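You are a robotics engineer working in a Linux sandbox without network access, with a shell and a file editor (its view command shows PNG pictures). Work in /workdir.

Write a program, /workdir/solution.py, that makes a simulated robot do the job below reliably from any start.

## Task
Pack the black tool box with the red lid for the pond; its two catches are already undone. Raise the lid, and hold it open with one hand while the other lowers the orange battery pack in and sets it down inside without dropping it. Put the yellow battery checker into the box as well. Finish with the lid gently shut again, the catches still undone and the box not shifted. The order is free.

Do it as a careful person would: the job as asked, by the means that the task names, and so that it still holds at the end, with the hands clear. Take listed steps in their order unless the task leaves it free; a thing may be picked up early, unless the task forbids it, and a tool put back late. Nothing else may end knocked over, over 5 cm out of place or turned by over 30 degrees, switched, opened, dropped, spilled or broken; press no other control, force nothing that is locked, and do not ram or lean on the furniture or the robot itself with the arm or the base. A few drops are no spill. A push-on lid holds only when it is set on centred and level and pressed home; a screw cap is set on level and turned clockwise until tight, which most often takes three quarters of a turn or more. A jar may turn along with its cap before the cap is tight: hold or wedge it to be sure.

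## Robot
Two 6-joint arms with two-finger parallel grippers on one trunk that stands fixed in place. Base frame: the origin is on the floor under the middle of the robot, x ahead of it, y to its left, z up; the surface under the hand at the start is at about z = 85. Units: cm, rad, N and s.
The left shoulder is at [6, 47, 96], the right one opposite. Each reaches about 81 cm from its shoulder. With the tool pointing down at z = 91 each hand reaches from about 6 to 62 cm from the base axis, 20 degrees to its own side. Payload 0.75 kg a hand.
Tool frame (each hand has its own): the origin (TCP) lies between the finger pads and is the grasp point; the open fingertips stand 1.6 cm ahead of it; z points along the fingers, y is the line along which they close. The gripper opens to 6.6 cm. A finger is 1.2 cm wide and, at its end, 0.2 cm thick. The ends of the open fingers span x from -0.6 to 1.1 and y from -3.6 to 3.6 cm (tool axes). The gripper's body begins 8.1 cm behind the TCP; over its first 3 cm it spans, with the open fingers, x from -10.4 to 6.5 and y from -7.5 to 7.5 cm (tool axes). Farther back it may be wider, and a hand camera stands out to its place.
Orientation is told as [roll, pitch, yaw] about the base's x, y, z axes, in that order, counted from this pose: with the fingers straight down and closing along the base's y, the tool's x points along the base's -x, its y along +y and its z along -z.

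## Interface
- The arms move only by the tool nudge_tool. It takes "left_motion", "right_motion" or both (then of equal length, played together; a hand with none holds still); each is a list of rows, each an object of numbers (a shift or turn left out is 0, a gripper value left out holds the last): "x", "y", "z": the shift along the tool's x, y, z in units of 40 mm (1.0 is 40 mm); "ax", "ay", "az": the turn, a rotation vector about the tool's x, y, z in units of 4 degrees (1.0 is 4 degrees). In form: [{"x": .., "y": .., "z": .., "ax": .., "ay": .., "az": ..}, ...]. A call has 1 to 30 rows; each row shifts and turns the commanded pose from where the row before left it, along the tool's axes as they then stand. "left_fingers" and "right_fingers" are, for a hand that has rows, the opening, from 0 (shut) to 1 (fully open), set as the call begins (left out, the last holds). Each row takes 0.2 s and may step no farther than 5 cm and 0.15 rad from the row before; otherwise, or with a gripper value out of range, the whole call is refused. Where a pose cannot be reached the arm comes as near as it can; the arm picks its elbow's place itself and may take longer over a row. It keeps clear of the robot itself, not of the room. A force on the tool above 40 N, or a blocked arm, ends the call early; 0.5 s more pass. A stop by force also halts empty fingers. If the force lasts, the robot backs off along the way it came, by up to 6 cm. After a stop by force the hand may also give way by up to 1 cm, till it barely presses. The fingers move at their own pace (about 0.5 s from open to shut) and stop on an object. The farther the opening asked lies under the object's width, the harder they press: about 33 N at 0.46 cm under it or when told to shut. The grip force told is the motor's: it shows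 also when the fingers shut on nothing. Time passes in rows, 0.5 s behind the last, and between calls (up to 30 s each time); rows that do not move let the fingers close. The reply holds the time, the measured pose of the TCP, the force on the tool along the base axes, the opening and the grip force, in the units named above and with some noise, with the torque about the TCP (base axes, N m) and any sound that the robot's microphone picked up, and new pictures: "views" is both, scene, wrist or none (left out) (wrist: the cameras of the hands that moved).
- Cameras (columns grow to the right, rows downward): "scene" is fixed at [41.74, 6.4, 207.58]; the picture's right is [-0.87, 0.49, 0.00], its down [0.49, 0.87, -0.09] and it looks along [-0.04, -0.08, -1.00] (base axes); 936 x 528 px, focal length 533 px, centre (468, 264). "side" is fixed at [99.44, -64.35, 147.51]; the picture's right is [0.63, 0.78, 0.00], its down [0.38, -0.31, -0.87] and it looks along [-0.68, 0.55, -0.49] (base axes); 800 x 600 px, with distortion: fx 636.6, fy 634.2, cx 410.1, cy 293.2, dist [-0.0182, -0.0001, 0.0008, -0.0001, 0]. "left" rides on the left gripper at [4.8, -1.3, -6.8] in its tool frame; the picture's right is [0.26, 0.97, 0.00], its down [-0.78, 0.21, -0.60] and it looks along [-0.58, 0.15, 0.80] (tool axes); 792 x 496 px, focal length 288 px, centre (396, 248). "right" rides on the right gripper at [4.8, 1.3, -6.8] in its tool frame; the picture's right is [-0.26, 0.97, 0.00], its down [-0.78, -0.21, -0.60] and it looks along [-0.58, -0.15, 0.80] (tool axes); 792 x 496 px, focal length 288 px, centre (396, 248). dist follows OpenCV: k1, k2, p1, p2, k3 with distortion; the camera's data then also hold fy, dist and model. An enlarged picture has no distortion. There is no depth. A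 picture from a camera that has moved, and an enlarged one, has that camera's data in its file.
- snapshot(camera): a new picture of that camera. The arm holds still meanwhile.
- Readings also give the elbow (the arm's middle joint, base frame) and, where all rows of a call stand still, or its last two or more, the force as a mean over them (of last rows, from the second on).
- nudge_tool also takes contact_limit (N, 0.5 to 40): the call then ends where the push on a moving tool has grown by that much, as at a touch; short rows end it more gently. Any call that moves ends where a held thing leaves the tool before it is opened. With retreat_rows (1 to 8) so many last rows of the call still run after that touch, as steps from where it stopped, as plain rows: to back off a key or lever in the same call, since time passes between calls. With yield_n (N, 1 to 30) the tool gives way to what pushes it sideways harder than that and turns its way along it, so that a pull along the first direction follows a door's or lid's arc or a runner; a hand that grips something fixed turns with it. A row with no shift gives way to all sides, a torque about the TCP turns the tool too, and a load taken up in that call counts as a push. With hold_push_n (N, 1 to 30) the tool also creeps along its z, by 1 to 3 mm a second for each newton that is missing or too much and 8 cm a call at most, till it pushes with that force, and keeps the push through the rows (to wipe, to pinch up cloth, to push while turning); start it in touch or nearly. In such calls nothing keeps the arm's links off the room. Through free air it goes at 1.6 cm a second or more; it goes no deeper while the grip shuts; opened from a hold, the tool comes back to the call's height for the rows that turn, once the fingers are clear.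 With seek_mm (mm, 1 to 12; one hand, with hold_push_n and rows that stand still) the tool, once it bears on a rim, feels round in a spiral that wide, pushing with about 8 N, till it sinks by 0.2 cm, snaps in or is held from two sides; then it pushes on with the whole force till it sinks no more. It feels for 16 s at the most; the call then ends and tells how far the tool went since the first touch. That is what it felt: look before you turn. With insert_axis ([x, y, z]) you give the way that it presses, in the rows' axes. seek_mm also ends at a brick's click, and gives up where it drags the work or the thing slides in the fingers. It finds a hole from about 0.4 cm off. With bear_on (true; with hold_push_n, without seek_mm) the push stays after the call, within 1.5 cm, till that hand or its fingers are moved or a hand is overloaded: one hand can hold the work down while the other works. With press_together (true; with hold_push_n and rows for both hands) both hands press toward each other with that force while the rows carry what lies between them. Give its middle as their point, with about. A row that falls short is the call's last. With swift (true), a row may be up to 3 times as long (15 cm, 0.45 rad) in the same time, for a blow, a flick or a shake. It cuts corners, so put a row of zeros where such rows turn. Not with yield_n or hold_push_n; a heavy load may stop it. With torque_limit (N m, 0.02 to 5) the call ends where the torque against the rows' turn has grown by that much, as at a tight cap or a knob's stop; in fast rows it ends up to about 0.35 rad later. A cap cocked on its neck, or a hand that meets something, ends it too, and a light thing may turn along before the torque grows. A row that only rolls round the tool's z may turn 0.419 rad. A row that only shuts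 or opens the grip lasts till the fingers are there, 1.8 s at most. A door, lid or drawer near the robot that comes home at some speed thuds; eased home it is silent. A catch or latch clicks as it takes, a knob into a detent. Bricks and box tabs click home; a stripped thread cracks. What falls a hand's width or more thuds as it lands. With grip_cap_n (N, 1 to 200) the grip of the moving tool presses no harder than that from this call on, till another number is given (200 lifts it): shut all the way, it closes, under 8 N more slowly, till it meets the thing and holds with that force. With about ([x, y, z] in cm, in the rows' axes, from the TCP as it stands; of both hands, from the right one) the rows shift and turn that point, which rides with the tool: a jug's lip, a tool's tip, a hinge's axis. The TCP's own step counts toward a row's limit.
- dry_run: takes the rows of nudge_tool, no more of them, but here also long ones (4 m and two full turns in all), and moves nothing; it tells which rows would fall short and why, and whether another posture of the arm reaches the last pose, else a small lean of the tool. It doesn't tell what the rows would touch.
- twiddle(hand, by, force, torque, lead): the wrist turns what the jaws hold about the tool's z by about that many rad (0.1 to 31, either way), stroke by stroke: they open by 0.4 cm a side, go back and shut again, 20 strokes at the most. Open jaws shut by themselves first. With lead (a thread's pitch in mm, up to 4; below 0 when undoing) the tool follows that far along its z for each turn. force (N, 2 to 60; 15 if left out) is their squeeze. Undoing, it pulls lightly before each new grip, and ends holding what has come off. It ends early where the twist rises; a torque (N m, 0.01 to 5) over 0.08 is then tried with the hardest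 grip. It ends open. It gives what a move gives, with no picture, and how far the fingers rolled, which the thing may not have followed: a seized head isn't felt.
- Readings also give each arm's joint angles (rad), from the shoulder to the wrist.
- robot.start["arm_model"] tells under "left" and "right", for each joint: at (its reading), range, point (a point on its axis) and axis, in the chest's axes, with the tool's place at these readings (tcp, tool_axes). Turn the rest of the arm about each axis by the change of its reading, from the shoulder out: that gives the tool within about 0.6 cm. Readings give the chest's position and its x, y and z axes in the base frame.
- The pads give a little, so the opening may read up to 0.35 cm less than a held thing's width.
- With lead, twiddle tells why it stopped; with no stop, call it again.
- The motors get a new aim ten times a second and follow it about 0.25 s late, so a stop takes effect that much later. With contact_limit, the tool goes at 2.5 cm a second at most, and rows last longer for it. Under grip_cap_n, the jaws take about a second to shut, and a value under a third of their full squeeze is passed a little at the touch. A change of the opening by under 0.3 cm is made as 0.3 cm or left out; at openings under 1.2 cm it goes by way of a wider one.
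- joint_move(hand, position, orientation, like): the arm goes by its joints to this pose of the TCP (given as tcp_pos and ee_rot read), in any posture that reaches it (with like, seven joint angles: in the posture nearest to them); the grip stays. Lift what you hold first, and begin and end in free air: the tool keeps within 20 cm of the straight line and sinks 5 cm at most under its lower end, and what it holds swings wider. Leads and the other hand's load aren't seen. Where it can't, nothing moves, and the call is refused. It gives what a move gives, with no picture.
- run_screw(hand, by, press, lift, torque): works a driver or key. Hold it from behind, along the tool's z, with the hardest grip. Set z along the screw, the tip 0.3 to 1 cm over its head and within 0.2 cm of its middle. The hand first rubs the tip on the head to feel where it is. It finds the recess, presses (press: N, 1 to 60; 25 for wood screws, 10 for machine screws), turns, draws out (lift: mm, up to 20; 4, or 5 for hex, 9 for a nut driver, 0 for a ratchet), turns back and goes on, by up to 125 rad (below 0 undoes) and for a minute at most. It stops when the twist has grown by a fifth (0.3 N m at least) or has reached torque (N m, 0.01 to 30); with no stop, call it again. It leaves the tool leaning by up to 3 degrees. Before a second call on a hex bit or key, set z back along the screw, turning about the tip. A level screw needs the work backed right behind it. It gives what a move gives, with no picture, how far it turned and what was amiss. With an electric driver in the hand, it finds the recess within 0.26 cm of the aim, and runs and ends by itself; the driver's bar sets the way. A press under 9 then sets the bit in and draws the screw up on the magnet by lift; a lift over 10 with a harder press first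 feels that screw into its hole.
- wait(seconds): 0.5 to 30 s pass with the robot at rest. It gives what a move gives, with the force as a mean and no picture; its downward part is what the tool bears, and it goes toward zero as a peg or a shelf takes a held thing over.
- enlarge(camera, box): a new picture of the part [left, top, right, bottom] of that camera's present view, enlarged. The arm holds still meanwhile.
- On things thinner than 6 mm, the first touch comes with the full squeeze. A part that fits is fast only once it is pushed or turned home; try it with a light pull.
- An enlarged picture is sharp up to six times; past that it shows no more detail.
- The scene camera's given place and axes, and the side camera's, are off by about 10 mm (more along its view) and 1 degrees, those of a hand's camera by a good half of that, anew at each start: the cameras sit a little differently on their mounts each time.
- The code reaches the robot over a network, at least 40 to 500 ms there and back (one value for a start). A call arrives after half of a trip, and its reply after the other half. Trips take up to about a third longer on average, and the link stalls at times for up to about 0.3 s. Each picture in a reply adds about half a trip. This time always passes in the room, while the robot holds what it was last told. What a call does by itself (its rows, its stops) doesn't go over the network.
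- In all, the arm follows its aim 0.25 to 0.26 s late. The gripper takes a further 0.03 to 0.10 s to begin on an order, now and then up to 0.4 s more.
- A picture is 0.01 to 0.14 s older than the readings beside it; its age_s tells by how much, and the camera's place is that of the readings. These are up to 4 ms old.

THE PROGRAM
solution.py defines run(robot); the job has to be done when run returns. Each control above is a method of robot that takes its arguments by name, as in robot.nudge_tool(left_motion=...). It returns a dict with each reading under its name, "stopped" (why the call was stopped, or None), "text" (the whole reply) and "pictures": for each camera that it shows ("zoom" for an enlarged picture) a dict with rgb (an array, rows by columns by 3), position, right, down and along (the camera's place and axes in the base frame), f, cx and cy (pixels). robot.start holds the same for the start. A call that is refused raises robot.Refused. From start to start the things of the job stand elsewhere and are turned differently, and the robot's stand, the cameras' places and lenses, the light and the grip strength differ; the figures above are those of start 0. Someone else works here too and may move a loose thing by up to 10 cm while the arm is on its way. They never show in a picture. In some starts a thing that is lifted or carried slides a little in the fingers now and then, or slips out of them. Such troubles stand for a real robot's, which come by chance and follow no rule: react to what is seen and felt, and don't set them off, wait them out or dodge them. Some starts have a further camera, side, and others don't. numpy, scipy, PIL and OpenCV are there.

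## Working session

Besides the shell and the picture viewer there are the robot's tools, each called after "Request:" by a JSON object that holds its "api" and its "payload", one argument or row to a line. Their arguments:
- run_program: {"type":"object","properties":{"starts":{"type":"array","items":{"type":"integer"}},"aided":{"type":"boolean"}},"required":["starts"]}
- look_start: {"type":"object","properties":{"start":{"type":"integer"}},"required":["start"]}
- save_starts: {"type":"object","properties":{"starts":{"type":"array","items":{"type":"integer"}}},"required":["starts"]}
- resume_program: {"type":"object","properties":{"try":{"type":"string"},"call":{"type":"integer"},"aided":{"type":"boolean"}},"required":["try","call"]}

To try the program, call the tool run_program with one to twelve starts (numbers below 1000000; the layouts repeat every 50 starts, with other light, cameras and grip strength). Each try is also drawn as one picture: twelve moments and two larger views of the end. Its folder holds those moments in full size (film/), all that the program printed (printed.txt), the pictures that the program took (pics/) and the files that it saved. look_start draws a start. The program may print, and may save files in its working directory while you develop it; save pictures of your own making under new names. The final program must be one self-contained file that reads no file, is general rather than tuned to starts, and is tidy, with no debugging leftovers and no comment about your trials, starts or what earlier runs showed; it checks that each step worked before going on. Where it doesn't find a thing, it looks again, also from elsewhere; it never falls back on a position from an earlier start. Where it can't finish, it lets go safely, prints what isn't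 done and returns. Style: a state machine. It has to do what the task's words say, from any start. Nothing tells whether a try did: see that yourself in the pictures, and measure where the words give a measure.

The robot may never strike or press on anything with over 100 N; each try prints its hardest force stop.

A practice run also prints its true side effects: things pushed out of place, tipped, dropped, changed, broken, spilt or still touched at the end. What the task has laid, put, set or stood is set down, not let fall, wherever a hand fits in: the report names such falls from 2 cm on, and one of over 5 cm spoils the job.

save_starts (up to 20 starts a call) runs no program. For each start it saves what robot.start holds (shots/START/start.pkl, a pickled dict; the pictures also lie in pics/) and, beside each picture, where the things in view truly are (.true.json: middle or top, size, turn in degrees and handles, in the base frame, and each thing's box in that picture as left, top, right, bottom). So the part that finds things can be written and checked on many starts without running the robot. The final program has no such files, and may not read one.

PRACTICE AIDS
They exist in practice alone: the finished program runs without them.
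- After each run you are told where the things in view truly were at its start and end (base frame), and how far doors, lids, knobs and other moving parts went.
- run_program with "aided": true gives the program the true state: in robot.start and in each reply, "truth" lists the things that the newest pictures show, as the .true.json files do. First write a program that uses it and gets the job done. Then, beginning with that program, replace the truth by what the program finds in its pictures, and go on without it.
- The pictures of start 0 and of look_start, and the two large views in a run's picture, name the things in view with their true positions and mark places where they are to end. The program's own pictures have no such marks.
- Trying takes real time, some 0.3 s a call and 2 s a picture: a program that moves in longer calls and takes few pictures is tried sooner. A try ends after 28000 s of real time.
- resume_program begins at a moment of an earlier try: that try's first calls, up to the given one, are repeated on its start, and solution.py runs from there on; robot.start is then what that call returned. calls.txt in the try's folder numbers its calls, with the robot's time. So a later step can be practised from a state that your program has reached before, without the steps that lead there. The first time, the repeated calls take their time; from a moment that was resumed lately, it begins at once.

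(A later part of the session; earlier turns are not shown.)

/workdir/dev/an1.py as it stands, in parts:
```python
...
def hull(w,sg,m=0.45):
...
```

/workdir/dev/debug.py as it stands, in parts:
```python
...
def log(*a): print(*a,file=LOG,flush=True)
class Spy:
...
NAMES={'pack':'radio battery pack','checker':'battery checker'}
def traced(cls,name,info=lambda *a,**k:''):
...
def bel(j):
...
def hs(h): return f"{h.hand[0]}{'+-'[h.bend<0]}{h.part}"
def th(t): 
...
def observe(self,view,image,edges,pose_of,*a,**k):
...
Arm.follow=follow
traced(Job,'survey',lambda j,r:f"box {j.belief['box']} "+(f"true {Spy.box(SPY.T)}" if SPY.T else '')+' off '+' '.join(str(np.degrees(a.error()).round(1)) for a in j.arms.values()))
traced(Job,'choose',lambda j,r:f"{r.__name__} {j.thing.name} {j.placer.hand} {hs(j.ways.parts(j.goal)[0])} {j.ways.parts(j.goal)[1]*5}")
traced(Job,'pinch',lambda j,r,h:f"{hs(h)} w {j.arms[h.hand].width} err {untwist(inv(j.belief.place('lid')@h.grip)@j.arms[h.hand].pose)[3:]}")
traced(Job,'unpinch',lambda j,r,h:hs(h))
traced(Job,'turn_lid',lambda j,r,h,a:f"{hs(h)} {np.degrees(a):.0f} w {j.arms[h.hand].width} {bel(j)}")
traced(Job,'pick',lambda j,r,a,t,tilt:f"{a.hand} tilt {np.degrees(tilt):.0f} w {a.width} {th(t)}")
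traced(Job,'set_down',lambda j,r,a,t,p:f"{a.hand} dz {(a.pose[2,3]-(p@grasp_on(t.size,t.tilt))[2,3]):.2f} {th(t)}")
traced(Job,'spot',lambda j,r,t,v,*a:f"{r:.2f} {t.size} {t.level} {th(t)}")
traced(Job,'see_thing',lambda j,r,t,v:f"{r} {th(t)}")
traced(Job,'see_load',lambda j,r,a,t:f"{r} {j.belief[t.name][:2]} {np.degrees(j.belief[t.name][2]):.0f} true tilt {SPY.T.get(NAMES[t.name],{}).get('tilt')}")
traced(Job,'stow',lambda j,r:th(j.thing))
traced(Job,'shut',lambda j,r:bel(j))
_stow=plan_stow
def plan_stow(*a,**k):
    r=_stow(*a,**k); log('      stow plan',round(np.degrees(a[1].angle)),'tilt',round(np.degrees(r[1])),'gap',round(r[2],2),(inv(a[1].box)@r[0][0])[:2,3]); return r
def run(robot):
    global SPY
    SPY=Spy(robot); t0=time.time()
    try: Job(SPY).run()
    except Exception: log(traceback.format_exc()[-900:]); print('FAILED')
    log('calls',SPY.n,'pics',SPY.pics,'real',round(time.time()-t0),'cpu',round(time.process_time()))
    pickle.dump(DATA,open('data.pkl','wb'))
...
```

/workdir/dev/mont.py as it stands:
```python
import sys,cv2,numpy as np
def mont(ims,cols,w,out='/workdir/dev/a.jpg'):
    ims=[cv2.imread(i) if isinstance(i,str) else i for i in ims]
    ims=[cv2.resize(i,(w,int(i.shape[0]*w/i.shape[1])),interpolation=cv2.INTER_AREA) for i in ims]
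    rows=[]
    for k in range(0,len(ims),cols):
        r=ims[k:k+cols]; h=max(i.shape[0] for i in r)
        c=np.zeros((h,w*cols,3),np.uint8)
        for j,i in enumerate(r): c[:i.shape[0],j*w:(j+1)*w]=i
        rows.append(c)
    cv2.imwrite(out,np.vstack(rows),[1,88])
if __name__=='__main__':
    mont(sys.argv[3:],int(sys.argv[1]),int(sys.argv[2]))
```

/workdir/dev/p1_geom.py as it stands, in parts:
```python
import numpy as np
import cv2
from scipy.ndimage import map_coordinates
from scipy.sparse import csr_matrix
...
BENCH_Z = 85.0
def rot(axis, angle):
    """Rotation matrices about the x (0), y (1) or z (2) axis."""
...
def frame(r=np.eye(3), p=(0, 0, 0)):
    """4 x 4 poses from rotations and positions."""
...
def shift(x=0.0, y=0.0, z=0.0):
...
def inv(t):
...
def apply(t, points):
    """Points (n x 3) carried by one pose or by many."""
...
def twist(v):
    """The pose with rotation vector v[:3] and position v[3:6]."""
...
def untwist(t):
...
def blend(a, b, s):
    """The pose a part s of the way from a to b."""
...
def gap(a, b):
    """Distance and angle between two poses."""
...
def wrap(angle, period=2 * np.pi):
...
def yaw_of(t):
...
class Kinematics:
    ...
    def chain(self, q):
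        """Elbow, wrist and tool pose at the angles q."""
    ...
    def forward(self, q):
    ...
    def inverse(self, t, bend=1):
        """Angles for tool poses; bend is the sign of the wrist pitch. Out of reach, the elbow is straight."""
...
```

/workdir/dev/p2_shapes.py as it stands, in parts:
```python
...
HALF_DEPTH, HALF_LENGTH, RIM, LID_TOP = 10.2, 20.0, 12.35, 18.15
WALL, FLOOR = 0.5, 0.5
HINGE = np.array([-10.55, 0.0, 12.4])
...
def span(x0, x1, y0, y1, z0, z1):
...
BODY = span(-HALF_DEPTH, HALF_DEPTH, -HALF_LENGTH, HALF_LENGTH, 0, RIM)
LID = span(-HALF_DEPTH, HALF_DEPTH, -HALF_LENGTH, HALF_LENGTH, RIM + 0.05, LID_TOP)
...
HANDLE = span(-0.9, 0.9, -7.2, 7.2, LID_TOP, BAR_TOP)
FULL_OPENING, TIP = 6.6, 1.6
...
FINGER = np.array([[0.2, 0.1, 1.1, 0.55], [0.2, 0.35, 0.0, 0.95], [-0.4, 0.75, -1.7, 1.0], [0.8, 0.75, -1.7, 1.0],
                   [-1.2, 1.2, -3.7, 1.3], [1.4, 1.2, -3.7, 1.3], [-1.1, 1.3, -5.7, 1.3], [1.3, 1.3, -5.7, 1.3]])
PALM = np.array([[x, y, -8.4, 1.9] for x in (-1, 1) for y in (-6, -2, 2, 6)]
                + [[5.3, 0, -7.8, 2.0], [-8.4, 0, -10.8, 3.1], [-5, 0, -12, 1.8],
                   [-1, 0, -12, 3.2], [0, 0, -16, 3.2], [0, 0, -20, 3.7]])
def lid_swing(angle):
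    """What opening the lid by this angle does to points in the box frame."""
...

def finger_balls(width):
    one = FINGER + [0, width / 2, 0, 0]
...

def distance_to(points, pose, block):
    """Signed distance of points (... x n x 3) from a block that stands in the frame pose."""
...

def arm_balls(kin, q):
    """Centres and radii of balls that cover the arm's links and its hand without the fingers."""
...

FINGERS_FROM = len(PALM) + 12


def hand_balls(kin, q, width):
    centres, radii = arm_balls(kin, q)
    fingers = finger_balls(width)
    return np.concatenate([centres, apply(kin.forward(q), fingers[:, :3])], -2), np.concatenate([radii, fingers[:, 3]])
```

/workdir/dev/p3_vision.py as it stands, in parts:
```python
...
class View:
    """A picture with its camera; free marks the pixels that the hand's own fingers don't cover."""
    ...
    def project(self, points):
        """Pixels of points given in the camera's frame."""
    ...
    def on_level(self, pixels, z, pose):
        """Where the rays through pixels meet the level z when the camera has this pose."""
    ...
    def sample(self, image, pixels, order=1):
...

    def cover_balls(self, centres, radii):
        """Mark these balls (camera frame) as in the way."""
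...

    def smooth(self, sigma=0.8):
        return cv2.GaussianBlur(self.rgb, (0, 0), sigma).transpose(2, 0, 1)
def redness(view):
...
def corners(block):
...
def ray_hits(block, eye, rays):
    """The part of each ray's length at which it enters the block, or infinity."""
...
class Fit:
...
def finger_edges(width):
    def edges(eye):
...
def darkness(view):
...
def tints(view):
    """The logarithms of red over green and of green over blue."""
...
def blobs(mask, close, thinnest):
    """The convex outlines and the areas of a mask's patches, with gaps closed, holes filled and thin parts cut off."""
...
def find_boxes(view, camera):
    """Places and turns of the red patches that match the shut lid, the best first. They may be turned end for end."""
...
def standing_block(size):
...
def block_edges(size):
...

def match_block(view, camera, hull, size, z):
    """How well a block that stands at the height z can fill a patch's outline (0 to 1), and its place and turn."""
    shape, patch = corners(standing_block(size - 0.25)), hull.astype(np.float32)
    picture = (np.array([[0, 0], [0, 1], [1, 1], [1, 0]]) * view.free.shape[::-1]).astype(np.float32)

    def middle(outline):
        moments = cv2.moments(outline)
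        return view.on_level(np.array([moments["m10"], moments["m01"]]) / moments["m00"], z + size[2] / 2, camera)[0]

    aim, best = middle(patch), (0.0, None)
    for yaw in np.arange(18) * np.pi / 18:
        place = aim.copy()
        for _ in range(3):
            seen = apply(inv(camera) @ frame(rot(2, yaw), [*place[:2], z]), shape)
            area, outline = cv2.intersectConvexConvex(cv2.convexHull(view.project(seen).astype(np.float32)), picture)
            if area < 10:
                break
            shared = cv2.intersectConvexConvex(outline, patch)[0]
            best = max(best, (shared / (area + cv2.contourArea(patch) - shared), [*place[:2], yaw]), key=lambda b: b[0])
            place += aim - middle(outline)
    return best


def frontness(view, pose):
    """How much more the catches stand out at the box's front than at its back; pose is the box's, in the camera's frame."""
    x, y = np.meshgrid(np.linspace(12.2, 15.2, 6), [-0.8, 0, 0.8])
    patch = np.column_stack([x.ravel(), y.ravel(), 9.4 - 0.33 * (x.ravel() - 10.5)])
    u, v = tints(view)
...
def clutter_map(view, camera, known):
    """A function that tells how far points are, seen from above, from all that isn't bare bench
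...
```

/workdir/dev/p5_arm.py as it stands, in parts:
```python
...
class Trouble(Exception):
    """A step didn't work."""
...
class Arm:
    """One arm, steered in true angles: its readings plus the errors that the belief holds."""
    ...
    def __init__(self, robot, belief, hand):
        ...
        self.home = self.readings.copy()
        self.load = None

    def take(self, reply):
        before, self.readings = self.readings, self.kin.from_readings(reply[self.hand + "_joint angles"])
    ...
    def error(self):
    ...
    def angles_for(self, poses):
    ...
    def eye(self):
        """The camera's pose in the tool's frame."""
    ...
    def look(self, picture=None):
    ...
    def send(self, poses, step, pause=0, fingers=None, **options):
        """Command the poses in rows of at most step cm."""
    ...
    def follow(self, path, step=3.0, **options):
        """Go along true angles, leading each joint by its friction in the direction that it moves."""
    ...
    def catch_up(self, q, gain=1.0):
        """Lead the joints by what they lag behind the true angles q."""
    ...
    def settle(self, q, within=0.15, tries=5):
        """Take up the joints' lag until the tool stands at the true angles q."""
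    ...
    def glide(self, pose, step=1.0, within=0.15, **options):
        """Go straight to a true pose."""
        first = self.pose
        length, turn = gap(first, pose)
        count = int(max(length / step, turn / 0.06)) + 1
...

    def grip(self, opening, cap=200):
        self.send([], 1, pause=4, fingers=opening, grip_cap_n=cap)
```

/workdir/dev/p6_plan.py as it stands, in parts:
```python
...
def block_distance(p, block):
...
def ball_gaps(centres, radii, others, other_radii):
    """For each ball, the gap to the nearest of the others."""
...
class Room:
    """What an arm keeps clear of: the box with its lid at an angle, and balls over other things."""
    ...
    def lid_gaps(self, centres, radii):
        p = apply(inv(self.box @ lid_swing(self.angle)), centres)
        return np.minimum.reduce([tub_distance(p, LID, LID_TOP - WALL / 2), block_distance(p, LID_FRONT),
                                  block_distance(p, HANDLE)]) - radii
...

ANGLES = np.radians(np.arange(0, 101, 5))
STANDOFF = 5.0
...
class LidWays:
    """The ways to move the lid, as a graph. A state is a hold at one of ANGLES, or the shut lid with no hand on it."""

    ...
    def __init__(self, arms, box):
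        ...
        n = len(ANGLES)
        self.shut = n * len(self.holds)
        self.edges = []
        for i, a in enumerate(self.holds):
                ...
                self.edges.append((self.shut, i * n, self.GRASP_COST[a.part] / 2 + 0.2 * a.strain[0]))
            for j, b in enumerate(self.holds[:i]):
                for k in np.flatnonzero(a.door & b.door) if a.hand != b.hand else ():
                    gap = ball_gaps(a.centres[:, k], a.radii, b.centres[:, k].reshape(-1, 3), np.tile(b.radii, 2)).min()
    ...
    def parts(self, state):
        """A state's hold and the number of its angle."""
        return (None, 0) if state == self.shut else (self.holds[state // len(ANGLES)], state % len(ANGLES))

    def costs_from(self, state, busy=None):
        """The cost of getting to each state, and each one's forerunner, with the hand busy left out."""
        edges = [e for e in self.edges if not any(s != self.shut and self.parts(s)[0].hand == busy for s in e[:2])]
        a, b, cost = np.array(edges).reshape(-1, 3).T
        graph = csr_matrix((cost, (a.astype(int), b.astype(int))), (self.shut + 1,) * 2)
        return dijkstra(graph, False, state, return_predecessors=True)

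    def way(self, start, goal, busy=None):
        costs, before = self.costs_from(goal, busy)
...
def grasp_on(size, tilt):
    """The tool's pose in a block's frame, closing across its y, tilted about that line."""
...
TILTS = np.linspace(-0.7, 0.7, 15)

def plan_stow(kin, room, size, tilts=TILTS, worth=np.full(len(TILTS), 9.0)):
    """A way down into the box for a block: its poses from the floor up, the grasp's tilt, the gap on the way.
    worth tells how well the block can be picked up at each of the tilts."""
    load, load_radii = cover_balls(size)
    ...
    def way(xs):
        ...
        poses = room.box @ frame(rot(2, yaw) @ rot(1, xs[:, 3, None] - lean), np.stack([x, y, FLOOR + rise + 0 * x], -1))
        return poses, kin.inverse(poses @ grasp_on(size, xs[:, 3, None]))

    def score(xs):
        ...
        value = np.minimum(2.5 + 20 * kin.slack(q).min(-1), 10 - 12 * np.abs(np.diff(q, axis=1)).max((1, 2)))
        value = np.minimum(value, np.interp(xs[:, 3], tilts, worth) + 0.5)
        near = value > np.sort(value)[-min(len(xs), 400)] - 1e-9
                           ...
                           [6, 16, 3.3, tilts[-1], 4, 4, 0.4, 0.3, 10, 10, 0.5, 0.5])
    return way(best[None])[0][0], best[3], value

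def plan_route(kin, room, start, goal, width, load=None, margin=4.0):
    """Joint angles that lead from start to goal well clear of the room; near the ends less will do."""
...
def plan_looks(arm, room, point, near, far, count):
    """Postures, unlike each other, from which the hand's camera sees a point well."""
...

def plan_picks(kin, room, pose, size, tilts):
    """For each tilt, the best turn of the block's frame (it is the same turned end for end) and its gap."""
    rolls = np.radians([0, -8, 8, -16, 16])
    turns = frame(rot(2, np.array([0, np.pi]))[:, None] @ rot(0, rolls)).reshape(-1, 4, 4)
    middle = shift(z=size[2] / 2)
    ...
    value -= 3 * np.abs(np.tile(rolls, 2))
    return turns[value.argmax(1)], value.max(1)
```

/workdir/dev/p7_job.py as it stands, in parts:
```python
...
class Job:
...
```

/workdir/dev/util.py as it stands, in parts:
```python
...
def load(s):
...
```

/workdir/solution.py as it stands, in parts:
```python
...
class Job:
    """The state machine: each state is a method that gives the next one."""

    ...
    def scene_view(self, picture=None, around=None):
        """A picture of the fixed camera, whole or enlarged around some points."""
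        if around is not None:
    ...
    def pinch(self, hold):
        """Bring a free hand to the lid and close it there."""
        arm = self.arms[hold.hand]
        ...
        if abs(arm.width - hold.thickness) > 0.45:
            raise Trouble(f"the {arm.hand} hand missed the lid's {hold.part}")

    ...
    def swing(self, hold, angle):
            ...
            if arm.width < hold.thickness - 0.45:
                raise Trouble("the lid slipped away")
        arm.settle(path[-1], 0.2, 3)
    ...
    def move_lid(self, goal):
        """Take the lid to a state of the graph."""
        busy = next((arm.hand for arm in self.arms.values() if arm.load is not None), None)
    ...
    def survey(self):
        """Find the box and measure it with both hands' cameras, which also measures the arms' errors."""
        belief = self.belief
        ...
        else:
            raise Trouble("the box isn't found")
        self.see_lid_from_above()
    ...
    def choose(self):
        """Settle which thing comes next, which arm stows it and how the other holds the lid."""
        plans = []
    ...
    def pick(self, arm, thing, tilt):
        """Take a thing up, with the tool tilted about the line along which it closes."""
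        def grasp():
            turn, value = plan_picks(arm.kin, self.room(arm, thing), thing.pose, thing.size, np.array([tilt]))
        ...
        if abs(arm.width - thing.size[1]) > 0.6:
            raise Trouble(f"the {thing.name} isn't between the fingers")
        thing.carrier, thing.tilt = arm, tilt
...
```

View /workdir/start0/pics/000_side.png

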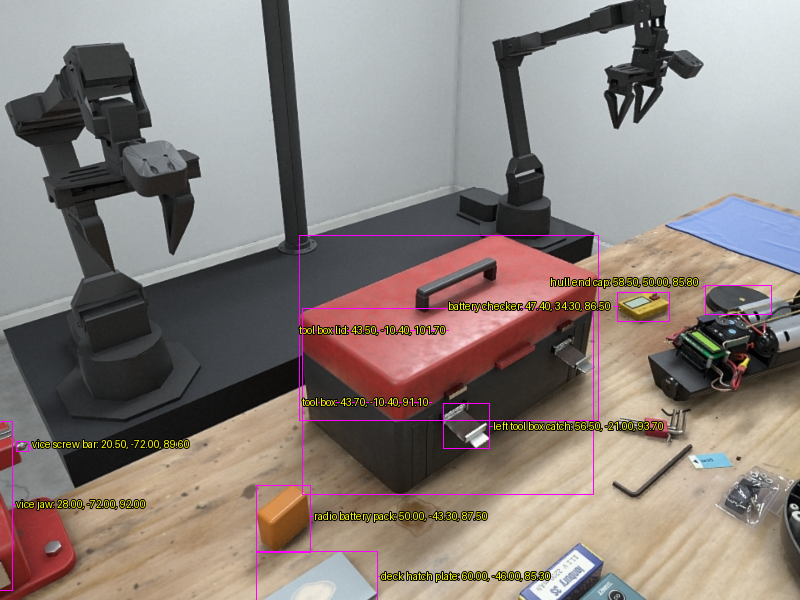

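```bash
cd /workdir/dev; python3 - <<'E'
s=open('p3_vision.py').read()
a=s.index('def match_block'); b=s.index('def frontness')
s=s[:a]+'''def match_block(view, camera, hull, size, z):
    """How well a block that stands at the height z can fill a patch's outline (0 to 1), and its place and turn."""
    shape, cells = corners(standing_block(size - 0.25)), np.indices((64, 64))[::-1].transpose(1, 2, 0)
    pitch = 2.5 * np.ptp(hull, axis=0).max() / 64
    corner = (hull.min(0) + hull.max(0)) / 2 - 32 * pitch
    visible = view.sample(view.free, corner + pitch * cells, 0) > 0

    def fill(pixels):
        outline = cv2.convexHull(np.clip(16 * (pixels - corner) / pitch, -2e4, 2e4).round().astype(np.int32))
        return (cv2.fillConvexPoly(np.zeros((64, 64), np.uint8), outline, 1, shift=4) > 0) & visible

    def middle(mask):
        return view.on_level(corner + pitch * cells[mask].mean(0), z + size[2] / 2, camera)[0]

    patch, best = fill(hull), (0.0, None)
    for yaw in np.arange(18 * patch.any()) * np.pi / 18:
        place = middle(patch)
        for _ in range(4):
            mask = fill(view.project(apply(inv(camera) @ frame(rot(2, yaw), [*place[:2], z]), shape)))
            if not mask.any():
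                break
            best = max(best, ((mask & patch).sum() / (mask | patch).sum(), [*place[:2], yaw]), key=lambda b: b[0])
            place += middle(patch) - middle(mask)
    return best


'''+s[b:]
open('p3_vision.py','w').write(s)
E
python3 c6.py
```

```text
0: 0.64 e1.5 y-4 h5.1 L0; 0.93 e1.4 y-1 h2.4 L0; 0.2s   |   1: 0.95 e3.3 y0 h5.1 L0; 0.93 e3.6 y-4 h2.4 L0; 0.2s
2: 0.95 e1.5 y3 h5.1 L0; 0.93 e0.8 y-3 h2.4 L0; 0.2s   |   3: 0.96 e2.0 y0 h5.1 L0; 0.91 e2.1 y4 h2.4 L0; 0.2s
4: 0.93 e2.6 y-3 h5.1 L0; 0.98 e4.4 y1 h2.4 L0; 0.2s   |   5: 0.90 e1.3 y1 h5.1 L0; 0.95 e1.7 y0 h2.4 L0; 0.3s
6: 0.71 e2.6 y-3 h5.1 L0; 0.97 e2.8 y-2 h2.4 L0; 0.2s   |   7: 0.71 e2.0 y-4 h5.1 L0; 0.96 e0.8 y0 h2.4 L0; 0.2s
8: 0.91 e1.3 y4 h5.1 L0; 0.80 e33.5 y38 h5.2 L0; 0.1s   |   9: 0.89 e1.2 y3 h5.1 L0; 0.89 e1.9 y3 h2.4 L0; 0.2s
10: 0.87 e4.7 y-12 h5.1 L0; 0.95 e3.5 y3 h2.4 L0; 0.1s   |   11: 0.91 e0.1 y-3 h5.1 L0; 0.94 e1.1 y4 h2.4 L0; 0.2s
12: 0.95 e0.4 y1 h5.1 L0; 0.92 e2.6 y-4 h2.4 L0; 0.2s   |   13: 0.94 e2.2 y7 h5.1 L0; 0.92 e2.5 y0 h2.4 L0; 0.1s
14: 0.93 e3.4 y2 h5.1 L0; 0.95 e3.2 y-1 h2.4 L0; 0.2s   |   15: 0.92 e0.9 y3 h5.1 L0; 0.93 e1.1 y4 h2.4 L0; 0.2s
16: 0.95 e1.0 y3 h5.1 L0; 0.83 e0.8 y6 h5.2 L0; 0.1s   |   17: 0.88 e1.0 y-6 h5.1 L0; 0.93 e0.8 y-4 h2.4 L0; 0.2s
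18: 0.86 e0.9 y-11 h5.1 L0; 0.93 e1.0 y1 h2.4 L0; 0.2s   |   19: 0.92 e1.2 y3 h5.1 L0; 0.88 e2.1 y-2 h2.4 L0; 0.2s
20: 0.91 e2.7 y-6 h5.1 L0; 0.84 e3.6 y2 h2.4 L0; 0.1s   |   21: 0.90 e1.6 y-5 h5.1 L0; 0.94 e2.7 y-1 h2.4 L0; 0.2s
22: 0.93 e0.8 y6 h5.1 L0; 0.93 e1.3 y4 h2.4 L0; 0.2s   |   23: 0.92 e1.0 y4 h5.1 L0; 0.98 e1.5 y0 h2.4 L0; 0.2s
24: 0.95 e1.2 y0 h5.1 L0; 0.92 e2.2 y5 h2.4 L0; 0.2s   |   25: 0.00 e48.7 y-80 h5.1 L0; 0.95 e2.1 y0 h2.4 L0; 0.2s
26: 0.93 e3.3 y-4 h5.1 L0; 0.94 e2.0 y2 h2.4 L0; 0.1s   |   27: 0.91 e2.4 y-3 h5.1 L0; 0.95 e1.8 y-1 h2.4 L0; 0.1s
28: 0.93 e1.5 y2 h5.1 L0; 0.95 e2.1 y-3 h2.4 L0; 0.2s   |   29: 0.94 e2.8 y4 h5.1 L0; 0.95 e1.3 y3 h2.4 L0; 0.2s
30: 0.94 e2.9 y1 h5.1 L0; 0.94 e2.5 y-1 h2.4 L0; 0.2s   |   31: 0.91 e1.3 y-3 h5.1 L0; 0.98 e1.5 y-2 h2.4 L0; 0.1s
32: 0.96 e1.8 y3 h5.1 L0; 0.90 e2.5 y3 h2.4 L0; 0.2s   |   33: 0.89 e0.8 y7 h5.1 L0; 0.84 e0.8 y-4 h2.4 L0; 0.2s
34: 0.79 e2.2 y3 h5.1 L0; 0.95 e2.1 y5 h2.4 L0; 0.2s   |   35: 0.92 e4.5 y-3 h5.1 L0; 0.96 e3.1 y-3 h2.4 L0; 0.2s
36: 0.93 e1.8 y-3 h5.1 L0; 0.91 e2.2 y2 h2.4 L0; 0.1s   |   37: 0.95 e2.3 y1 h5.1 L0; 0.96 e2.3 y0 h2.4 L0; 0.1s
38: 0.89 e2.9 y2 h5.1 L0; 0.93 e4.0 y2 h2.4 L0; 0.2s   |   39: 0.90 e0.5 y3 h5.1 L0; 0.97 e1.1 y1 h2.4 L0; 0.3s
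```

```bash
cd /workdir/dev; cat > c7.py <<'E'
from lib import *
import types,json
ims=[]
for s,n,tint in [(8,'battery checker',yellowness),(16,'battery checker',yellowness),(25,'radio battery pack',orangeness),(0,'radio battery pack',orangeness),(6,'radio battery pack',orangeness),(7,'radio battery pack',orangeness)]:
    st=load(s); T=truth(s)
    j=Job(types.SimpleNamespace(start=st)); v=j.scene_view(st['pictures']['scene'])
    c=v.project(apply(inv(v.pose),np.array([T[n]['centre']])))[0].astype(int)
    a=max(c[0]-60,0); b=min(max(c[1]-45,0),528-90)
    im=v.rgb[b:b+90,a:a+120,::-1].astype(np.uint8); t=np.clip(tint(v)[b:b+90,a:a+120]*170,0,255).astype(np.uint8)
    t=cv2.merge([t,t,t]); t[v.free[b:b+90,a:a+120]==0,0]=200
    ims+= [cv2.resize(im,None,fx=3,fy=3),cv2.resize(t,None,fx=3,fy=3)]
mont(ims,4,360)
E
python3 c7.py
```

```text
(no output)
```

View /workdir/dev/a.jpg

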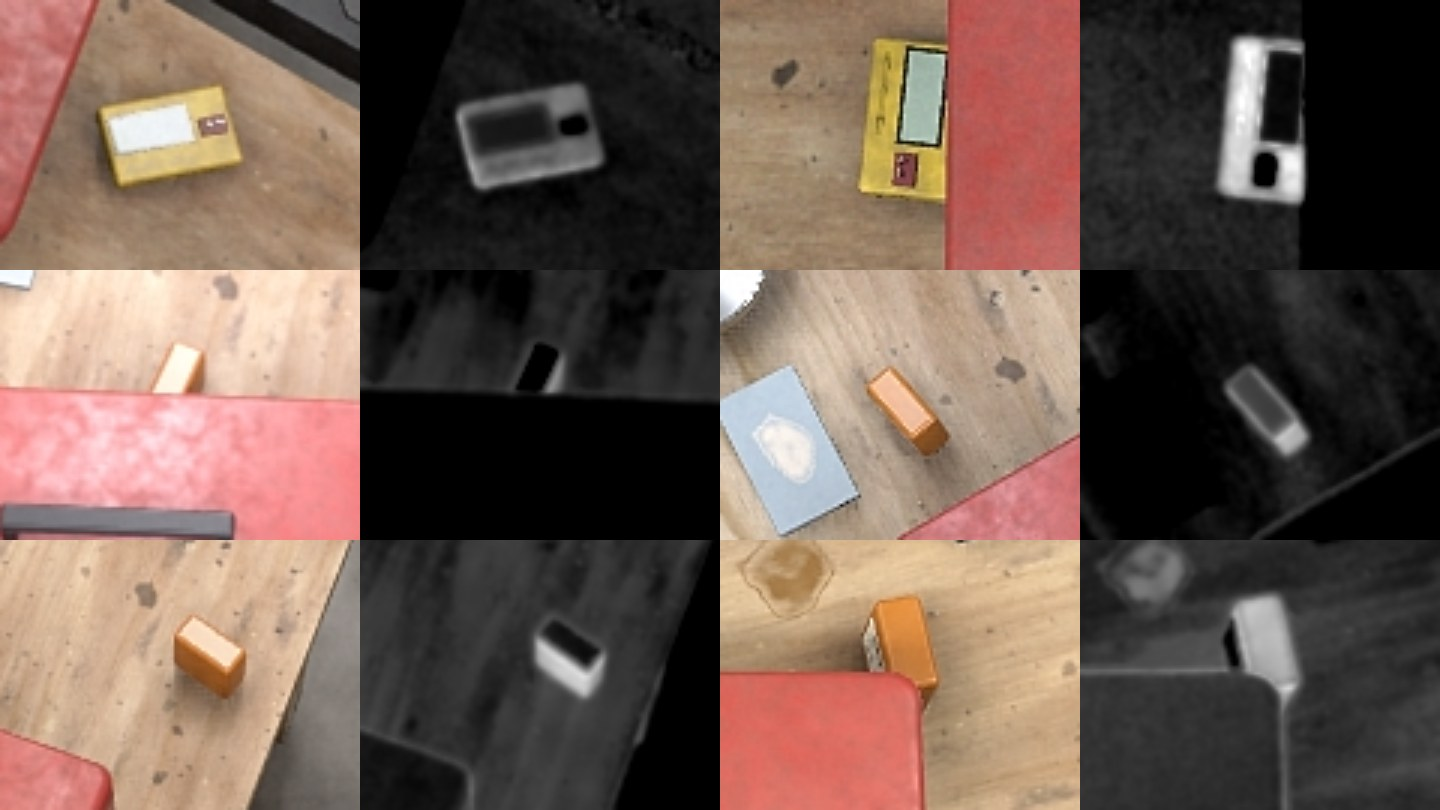

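```bash
cd /workdir/dev; cat > c8.py <<'E'
from lib import *
import json
R={}
for s in range(40):
    st=load(s)
    for cam in ('scene','left','right'):
        v=View(st['pictures'][cam]); u,w=tints(v); br=v.smooth().mean(0)
        wood=(u>0.0)&(u<0.4)&(w>0.04)&(u<2.2*w)&(br>60)&(v.smooth().max(0)<245)
        mu,mw=np.median(u[wood]),np.median(w[wood])
        J=json.load(open(f'/workdir/shots/{s}/pics/000_{cam}.true.json'))
        for t in J['things']:
            if t['name'] in('radio battery pack','battery checker') and 'box' in t:
                x0,y0,x1,y1=t['box']
                f=orangeness if 'pack' in t['name'] else yellowness
                im=f(v)[y0:y1,x0:x1]
                if im.size<300: continue
                k=im>=np.percentile(im,75)
                R.setdefault((t['name'],cam=='scene'),[]).append((s,mu,mw,np.median(br[wood]),np.median(u[y0:y1,x0:x1][k]),np.median(w[y0:y1,x0:x1][k]),np.median(im[k]),np.percentile(f(v)[wood],90)))
for k,r in R.items():
    r=np.array(r); print(k,len(r)); print(np.percentile(r[:,1:],[0,5,50,95,100],axis=0))
    print('corr u',np.corrcoef(r[:,1],r[:,4])[0,1].round(2),'v',np.corrcoef(r[:,2],r[:,5])[0,1].round(2),'tint/wood v',np.corrcoef(r[:,2],r[:,6])[0,1].round(2), 'ratio',np.percentile(r[:,6]/r[:,2],[0,5,50,95,100]))
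E
python3 c8.py
```

```text
('radio battery pack', True) 40
[[  0.07   0.05 116.82   0.3    0.22   0.51   0.21]
 [  0.09   0.13 124.26   0.36   0.43   0.82   0.29]
 [  0.14   0.17 145.85   0.45   0.6    1.06   0.41]
 [  0.19   0.2  174.83   0.5    0.69   1.19   0.51]
 [  0.21   0.21 186.75   0.54   0.71   1.2    0.52]]
corr u 0.47 v 0.18 tint/wood v 0.18 ratio [ 3.86  4.95  6.17  7.55 22.39]
('battery checker', True) 40
[[  0.07   0.05 116.82   0.01   0.41   0.68   0.09]
 [  0.09   0.13 124.26   0.08   0.45   0.83   0.11]
 [  0.14   0.17 145.85   0.15   0.7    1.15   0.22]
 [  0.19   0.2  174.83   0.21   0.76   1.31   0.33]
 [  0.21   0.21 186.75   0.22   0.82   1.33   0.35]]
corr u 0.84 v 0.33 tint/wood v -0.07 ratio [ 3.98  4.36  6.68  8.79 24.93]
('battery checker', False) 37
[[  0.09   0.08 121.1    0.04   0.56   0.95   0.15]
 [  0.12   0.15 123.17   0.09   0.61   1.07   0.17]
 [  0.17   0.19 147.2    0.17   0.79   1.29   0.23]
 [  0.2    0.21 172.47   0.22   0.85   1.49   0.3 ]
 [  0.21   0.22 182.     0.24   0.88   1.6    0.34]]
corr u 0.17 v 0.18 tint/wood v 0.28 ratio [ 5.49  5.85  6.72  9.2  14.72]
('radio battery pack', False) 37
[[  0.11   0.14 116.95   0.4    0.52   0.93   0.31]
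 [  0.12   0.15 125.07   0.41   0.58   1.02   0.32]
 [  0.15   0.18 153.49   0.46   0.71   1.17   0.4 ]
 [  0.2    0.22 180.37   0.53   0.79   1.29   0.51]
 [  0.21   0.23 191.51   0.55   0.79   1.31   0.54]]
corr u 0.59 v 0.35 tint/wood v 0.37 ratio [4.93 5.34 6.55 7.73 9.13]
```

```bash
cd /workdir/dev; python3 - <<'E'
import re
s=open('p1_geom.py').read()
s=s.replace("import numpy as np\nimport cv2\n","import copy\n\nimport cv2\nimport numpy as np\n")
open('p1_geom.py','w').write(s.rstrip()+"\n\n")

s=open('p2_shapes.py').read()
a=s.index('def distance_to'); b=s.index('def arm_balls')
s=s[:a]+'''FINGERS_FROM = len(PALM) + 12


def hand_balls(kin, q, width):
    """Centres and radii of balls that cover the palm, the forearm (8), the upper arm (4) and the fingers."""
    elbow, wrist, tool = kin.chain(q)
    s = np.linspace(0, 0.88, 8)[:, None]
    fore = elbow[..., None, :] * (1 - s) + wrist[..., None, :] * s
    s = np.linspace(0.2, 0.85, 4)[:, None]
    upper = kin.shoulder * (1 - s) + elbow[..., None, :] * s
    finger = FINGER + [0, width / 2, 0, 0]
    fingers = np.vstack([finger, finger * [1, -1, 1, 1]])
    centres = np.concatenate([apply(tool, PALM[:, :3]), fore, upper, apply(tool, fingers[:, :3])], -2)
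    return centres, np.concatenate([PALM[:, 3], [4.5, 3.5], np.full(6, 3.3), np.full(4, 4.5), fingers[:, 3]])

'''
a=s.index('def finger_balls'); b=s.index('FINGERS_FROM = ')
s=s[:a]+s[b:]
s=s.replace("WALL, FLOOR = 0.5, 0.5","WALL, FLOOR = 0.5, 0.4")
a=s.index('WALLS = '); b=s.index('LID_FRONT')
s=s[:a]+'''UPPER_WALLS = [span(x, x + WALL, -HALF_LENGTH, HALF_LENGTH, 6, RIM) for x in (-HALF_DEPTH, HALF_DEPTH - WALL)] + [
    span(-HALF_DEPTH, HALF_DEPTH, y, y + WALL, 6, RIM) for y in (-HALF_LENGTH, HALF_LENGTH - WALL)]
'''+s[b:]
open('p2_shapes.py','w').write(s)

s=open('p3_vision.py').read()
a=s.index('    def cover_balls'); b=s.index('    def smooth')
s=s[:a]+'''    def cover_rays(self, blocked):
        """Mark the pixels as in the way for whose rays (unit vectors, camera frame) blocked is true."""
        height, width = self.free.shape
        pixels = np.indices((height // 3, width // 3))[::-1].reshape(2, -1).T * 3 + 1
        rays = np.column_stack([(pixels - self.centre) / self.f, np.ones(len(pixels))])
        hit = blocked(rays / np.linalg.norm(rays, axis=1, keepdims=True)).reshape(height // 3, -1)
        self.free = self.free & ~cv2.resize(hit.astype(np.uint8), (width, height), interpolation=cv2.INTER_NEAREST)

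    def cover_balls(self, centres, radii):
        tangents = np.sqrt(np.maximum((centres ** 2).sum(1) - radii ** 2, 0))
        self.cover_rays(lambda rays: (rays @ centres.T > tangents).any(1))

    def cover_block(self, pose, block):
        self.cover_rays(lambda rays: np.isfinite(ray_hits(block, inv(pose)[:3, 3], rays @ pose[:3, :3])))

'''+s[b:]
open('p3_vision.py','w').write(s)

s=open('p5_arm.py').read()
s=s.replace('''        self.load = None

    def take''','''        self.load, self.trail = None, []

    def take''')
s=s.replace('''        """Go straight to a true pose."""
        first = self.pose
''','''        """Go straight to a true pose, and note in the trail where from."""
        first = self.pose
        self.trail.append(first)
''')
s=s.replace('''    def grip(self''','''    def retreat(self):
        """Go back along the trail."""
        trail, self.trail = self.trail, []
        for pose in reversed(trail):
            self.glide(pose, 1.2, 0.7)
            self.trail = []

    def grip(self''')
s=s.replace('''    def grip(self, opening, cap=200):
        self.send([], 1, pause=4, fingers=opening, grip_cap_n=cap)
''','''    def grip(self, opening):
        self.send([], 1, pause=4, fingers=opening)

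''')
open('p5_arm.py','w').write(s)

s=open('p6_plan.py').read()
s=s.replace("ANGLES = np.radians(np.arange(0, 101, 5))","ANGLES = np.radians(np.arange(0, 106, 5))")
s=s.replace('''A state is a hold at one of ANGLES, or the shut lid with no hand on it."""''','''A state is a hold at one of ANGLES, or the lid
    with no hand on it: shut, or lying wide open."""''')
s=s.replace('''        self.shut = n * len(self.holds)
''','''        self.shut, self.wide = n * len(self.holds), n * len(self.holds) + 1
''')
s=s.replace('''            for j, b in enumerate(self.holds[:i]):''','''            if a.door[-1]:
                self.edges.append((self.wide, i * n + n - 1, 3 + self.GRASP_COST[a.part] / 2 + 0.2 * a.strain[-1]))
            for j, b in enumerate(self.holds[:i]):''')
s=s.replace("for k in np.flatnonzero(a.door & b.door) if","for k in np.flatnonzero((a.door & b.door)[:-1]) if")
s=s.replace('''        return (None, 0) if state == self.shut else (self.holds[state // len(ANGLES)], state % len(ANGLES))
''','''        if state >= self.shut:
            return None, 0 if state == self.shut else len(ANGLES) - 1
        return self.holds[state // len(ANGLES)], state % len(ANGLES)

    def state_near(self, hold, q):
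        """The state of a hold whose arm stands at the angles q."""
        return self.holds.index(hold) * len(ANGLES) + np.where(hold.ok, np.abs(hold.q - q).sum(1), np.inf).argmin()
''')
s=s.replace("any(s != self.shut and self.parts","any(s < self.shut and self.parts").replace("(self.shut + 1,) * 2","(self.wide + 1,) * 2")
s=s.replace('''def plan_stow(kin, room, size, tilts=TILTS, worth=np.full(len(TILTS), 9.0)):
    """A way down into the box for a block: its poses from the floor up, the grasp's tilt, the gap on the way.
    worth tells how well the block can be picked up at each of the tilts."""''','''def plan_stow(kin, room, size, tilts=TILTS, worth=9.0, slide=np.eye(4)):
    """A way down into the box for a block: the tool's poses from the floor up, the grasp's tilt, the gap on the way.
    worth tells how well the block can be picked up at each of the tilts, slide how it has moved in the fingers."""''')
s=s.replace("return poses, kin.inverse(poses @ grasp_on(size, xs[:, 3, None]))","return poses, kin.inverse(poses @ grasp_on(size, xs[:, 3, None]) @ slide)")
s=s.replace("np.interp(xs[:, 3], tilts, worth) + 0.5","np.interp(xs[:, 3], tilts, worth + 0 * tilts) + 0.5")
s=s.replace("return way(best[None])[0][0], best[3], value","return kin.forward(way(best[None])[1][0]), best[3], value")
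s=s.replace('''def plan_picks(kin, room, pose, size, tilts):
    """For each tilt, the best turn of the block's frame (it is the same turned end for end) and its gap."""
    rolls = np.radians([0, -8, 8, -16, 16])
''','''def plan_picks(kin, room, pose, size, tilts=TILTS, rolls=np.radians([0, -8, 8, -16, 16])):
    """For each tilt, the best pose of the tool to grasp a block with, and its gap."""
''')
s=s.replace('''    return turns[value.argmax(1)], value.max(1)
''','''    return tools[np.arange(len(tilts)), value.argmax(1)], value.max(1)


def plan_pass(giver, taker, room, size, tilts, worth, taker_tilt):
    """A place on the shut lid where one arm can set a block down and the other can take it up:
    the giver's pose there and the tilt of its grasp."""
    best = (0.0,)
    for x, y in [(x, y) for x in (-5, 0, 5) for y in (-14, -7, 0, 7, 14) if x or abs(y) > 7]:
        for yaw in np.arange(8) * np.pi / 8:
            pose = room.box @ frame(rot(2, yaw), [x, y, LID_TOP])
            foot = apply(inv(room.box) @ pose, corners(standing_block(size)))
            centres, radii = cover_balls(size + [0, 3, 0])
            if ((np.abs(foot[:, :2]) > [HALF_DEPTH - 1, HALF_LENGTH - 1]).any()
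                    or (block_distance(apply(inv(room.box) @ pose, centres), HANDLE) - radii).min() < 1):
                continue
            taking = plan_picks(taker, room, pose, size, np.array([taker_tilt]), np.zeros(1))[1][0]
            tools, giving = plan_picks(giver, room, pose, size, tilts, np.zeros(1))
            value = np.minimum(np.minimum(giving, worth), taking) + 0.1 * (giving + worth + taking) - 0.3 * np.abs(tilts)
            best = max(best, (value.max(), tools[value.argmax()], tilts[value.argmax()]), key=lambda b: b[0])
    if len(best) == 1:
        raise Trouble("no place on the lid that both arms reach")
    return best[1:]

''')
open('p6_plan.py','w').write(s)
E
cat > p7_job.py <<'E'

# ---------------------------------------------------------------- the job

class Thing:
    """A loose block. size is as it rests now, level the height of what it rests on. While an arm
    carries it, its entry in the belief tells how it has slid and turned between the fingers."""

    def __init__(self, belief, name, size, tint):
        self.belief, self.name, self.size, self.tint = belief, name, np.array(size), tint
        self.level, self.found, self.packed, self.lost = 0.0, False, False, False
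        self.carrier, self.tilt, self.taken_at = None, 0.0, None
        self.clues = []

    @property
    def pose(self):
        return self.belief.place(self.name) @ shift(z=self.level)

    @property
    def slide(self):
        x, z, turn = self.belief[self.name]
        return shift(z=TIP - 0.5) @ frame(rot(1, turn), [x, 0, z + 0.5 - TIP])

    @property
    def grasp(self):
        """The pose of the tool that carries it, in its own frame."""
        return grasp_on(self.size, self.tilt) @ self.slide

    def rests(self):
        """Its sizes on each of its faces, with the narrower side across."""
        return [np.append(np.sort(np.delete(self.size, k))[::-1], self.size[k]) for k in (2, 1, 0)]

    def balls(self, pose=None):
        centres, radii = cover_balls(self.size)
        return apply(self.pose if pose is None else pose, centres), radii

    def fills(self, arm):
        """Whether the fingers stand as wide as they do around it."""
        return abs(arm.width - self.size[1]) < 0.6

    def leave(self):
        """Note that it has left the hand."""
        pose = self.carrier.pose @ inv(self.grasp)
        self.belief.restart(self.name, [*pose[:2, 3], yaw_of(pose)], [0.6, 0.6, 0.06])
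        self.clues = [np.append(pose[:2, 3], BENCH_Z)]
        self.carrier.load, self.carrier = None, None


class Workplace:
    """The arms, the box and the things, and the ways to see and to handle them."""

    def __init__(self, robot):
        self.robot, self.belief = robot, Belief()
        self.arms = {hand: Arm(robot, self.belief, hand) for hand in ("left", "right")}
        self.things = [Thing(self.belief, "pack", [5.8, 2.8, 5.1], orangeness),
                       Thing(self.belief, "checker", [8.4, 5.2, 2.4], yellowness)]
        self.clutter = self.ways = self.lid_state = None
        self.box_touched = False

    @property
    def hold(self):
        return None if self.lid_state is None else self.ways.parts(self.lid_state)[0]

    def other(self, arm):
        return next(a for a in self.arms.values() if a is not arm)

    def holds_lid(self, arm):
        return self.hold is not None and self.hold.hand == arm.hand

    def free_arms(self):
        return [arm for arm in self.arms.values() if arm.load is None and not self.holds_lid(arm)]

    def box_error(self):
        """How far the box's corners are from where they first stood."""
        return np.linalg.norm(apply(self.belief.place("box") - self.belief.place("origin"), corners(BODY)), axis=1).max()

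    # ---- moving

    def room(self, arm, but=None):
        balls = [self.other(arm).balls()]
        balls += [t.balls() for t in self.things if t.found and t.carrier is None and t is not but]
        return Room(self.belief.place("box"), self.belief["lid"][0], balls, self.clutter)

    def travel(self, arm, q, opening=None, margin=4.0):
        path = plan_route(arm.kin, self.room(arm), arm.q, q, max(arm.width, opening or 0), arm.load, margin)
        arm.lead *= 0.5
        arm.trail = []
        arm.follow(path[1:], 3.0 if arm.load is None else 2.2, pause=1, fingers=opening)

    def park(self, arm):
        if np.abs(arm.readings - arm.home).max() > 0.1:
            self.travel(arm, arm.home + arm.error())

    # ---- looking

    def mask_arms(self, view, arms):
        for arm in arms:
            centres, radii = arm.balls()
            view.cover_balls(apply(inv(view.camera()), centres), radii + 1.0)
        return view

    def mask_box(self, view, level):
        """The picture without what the box hides of things that rest at this level."""
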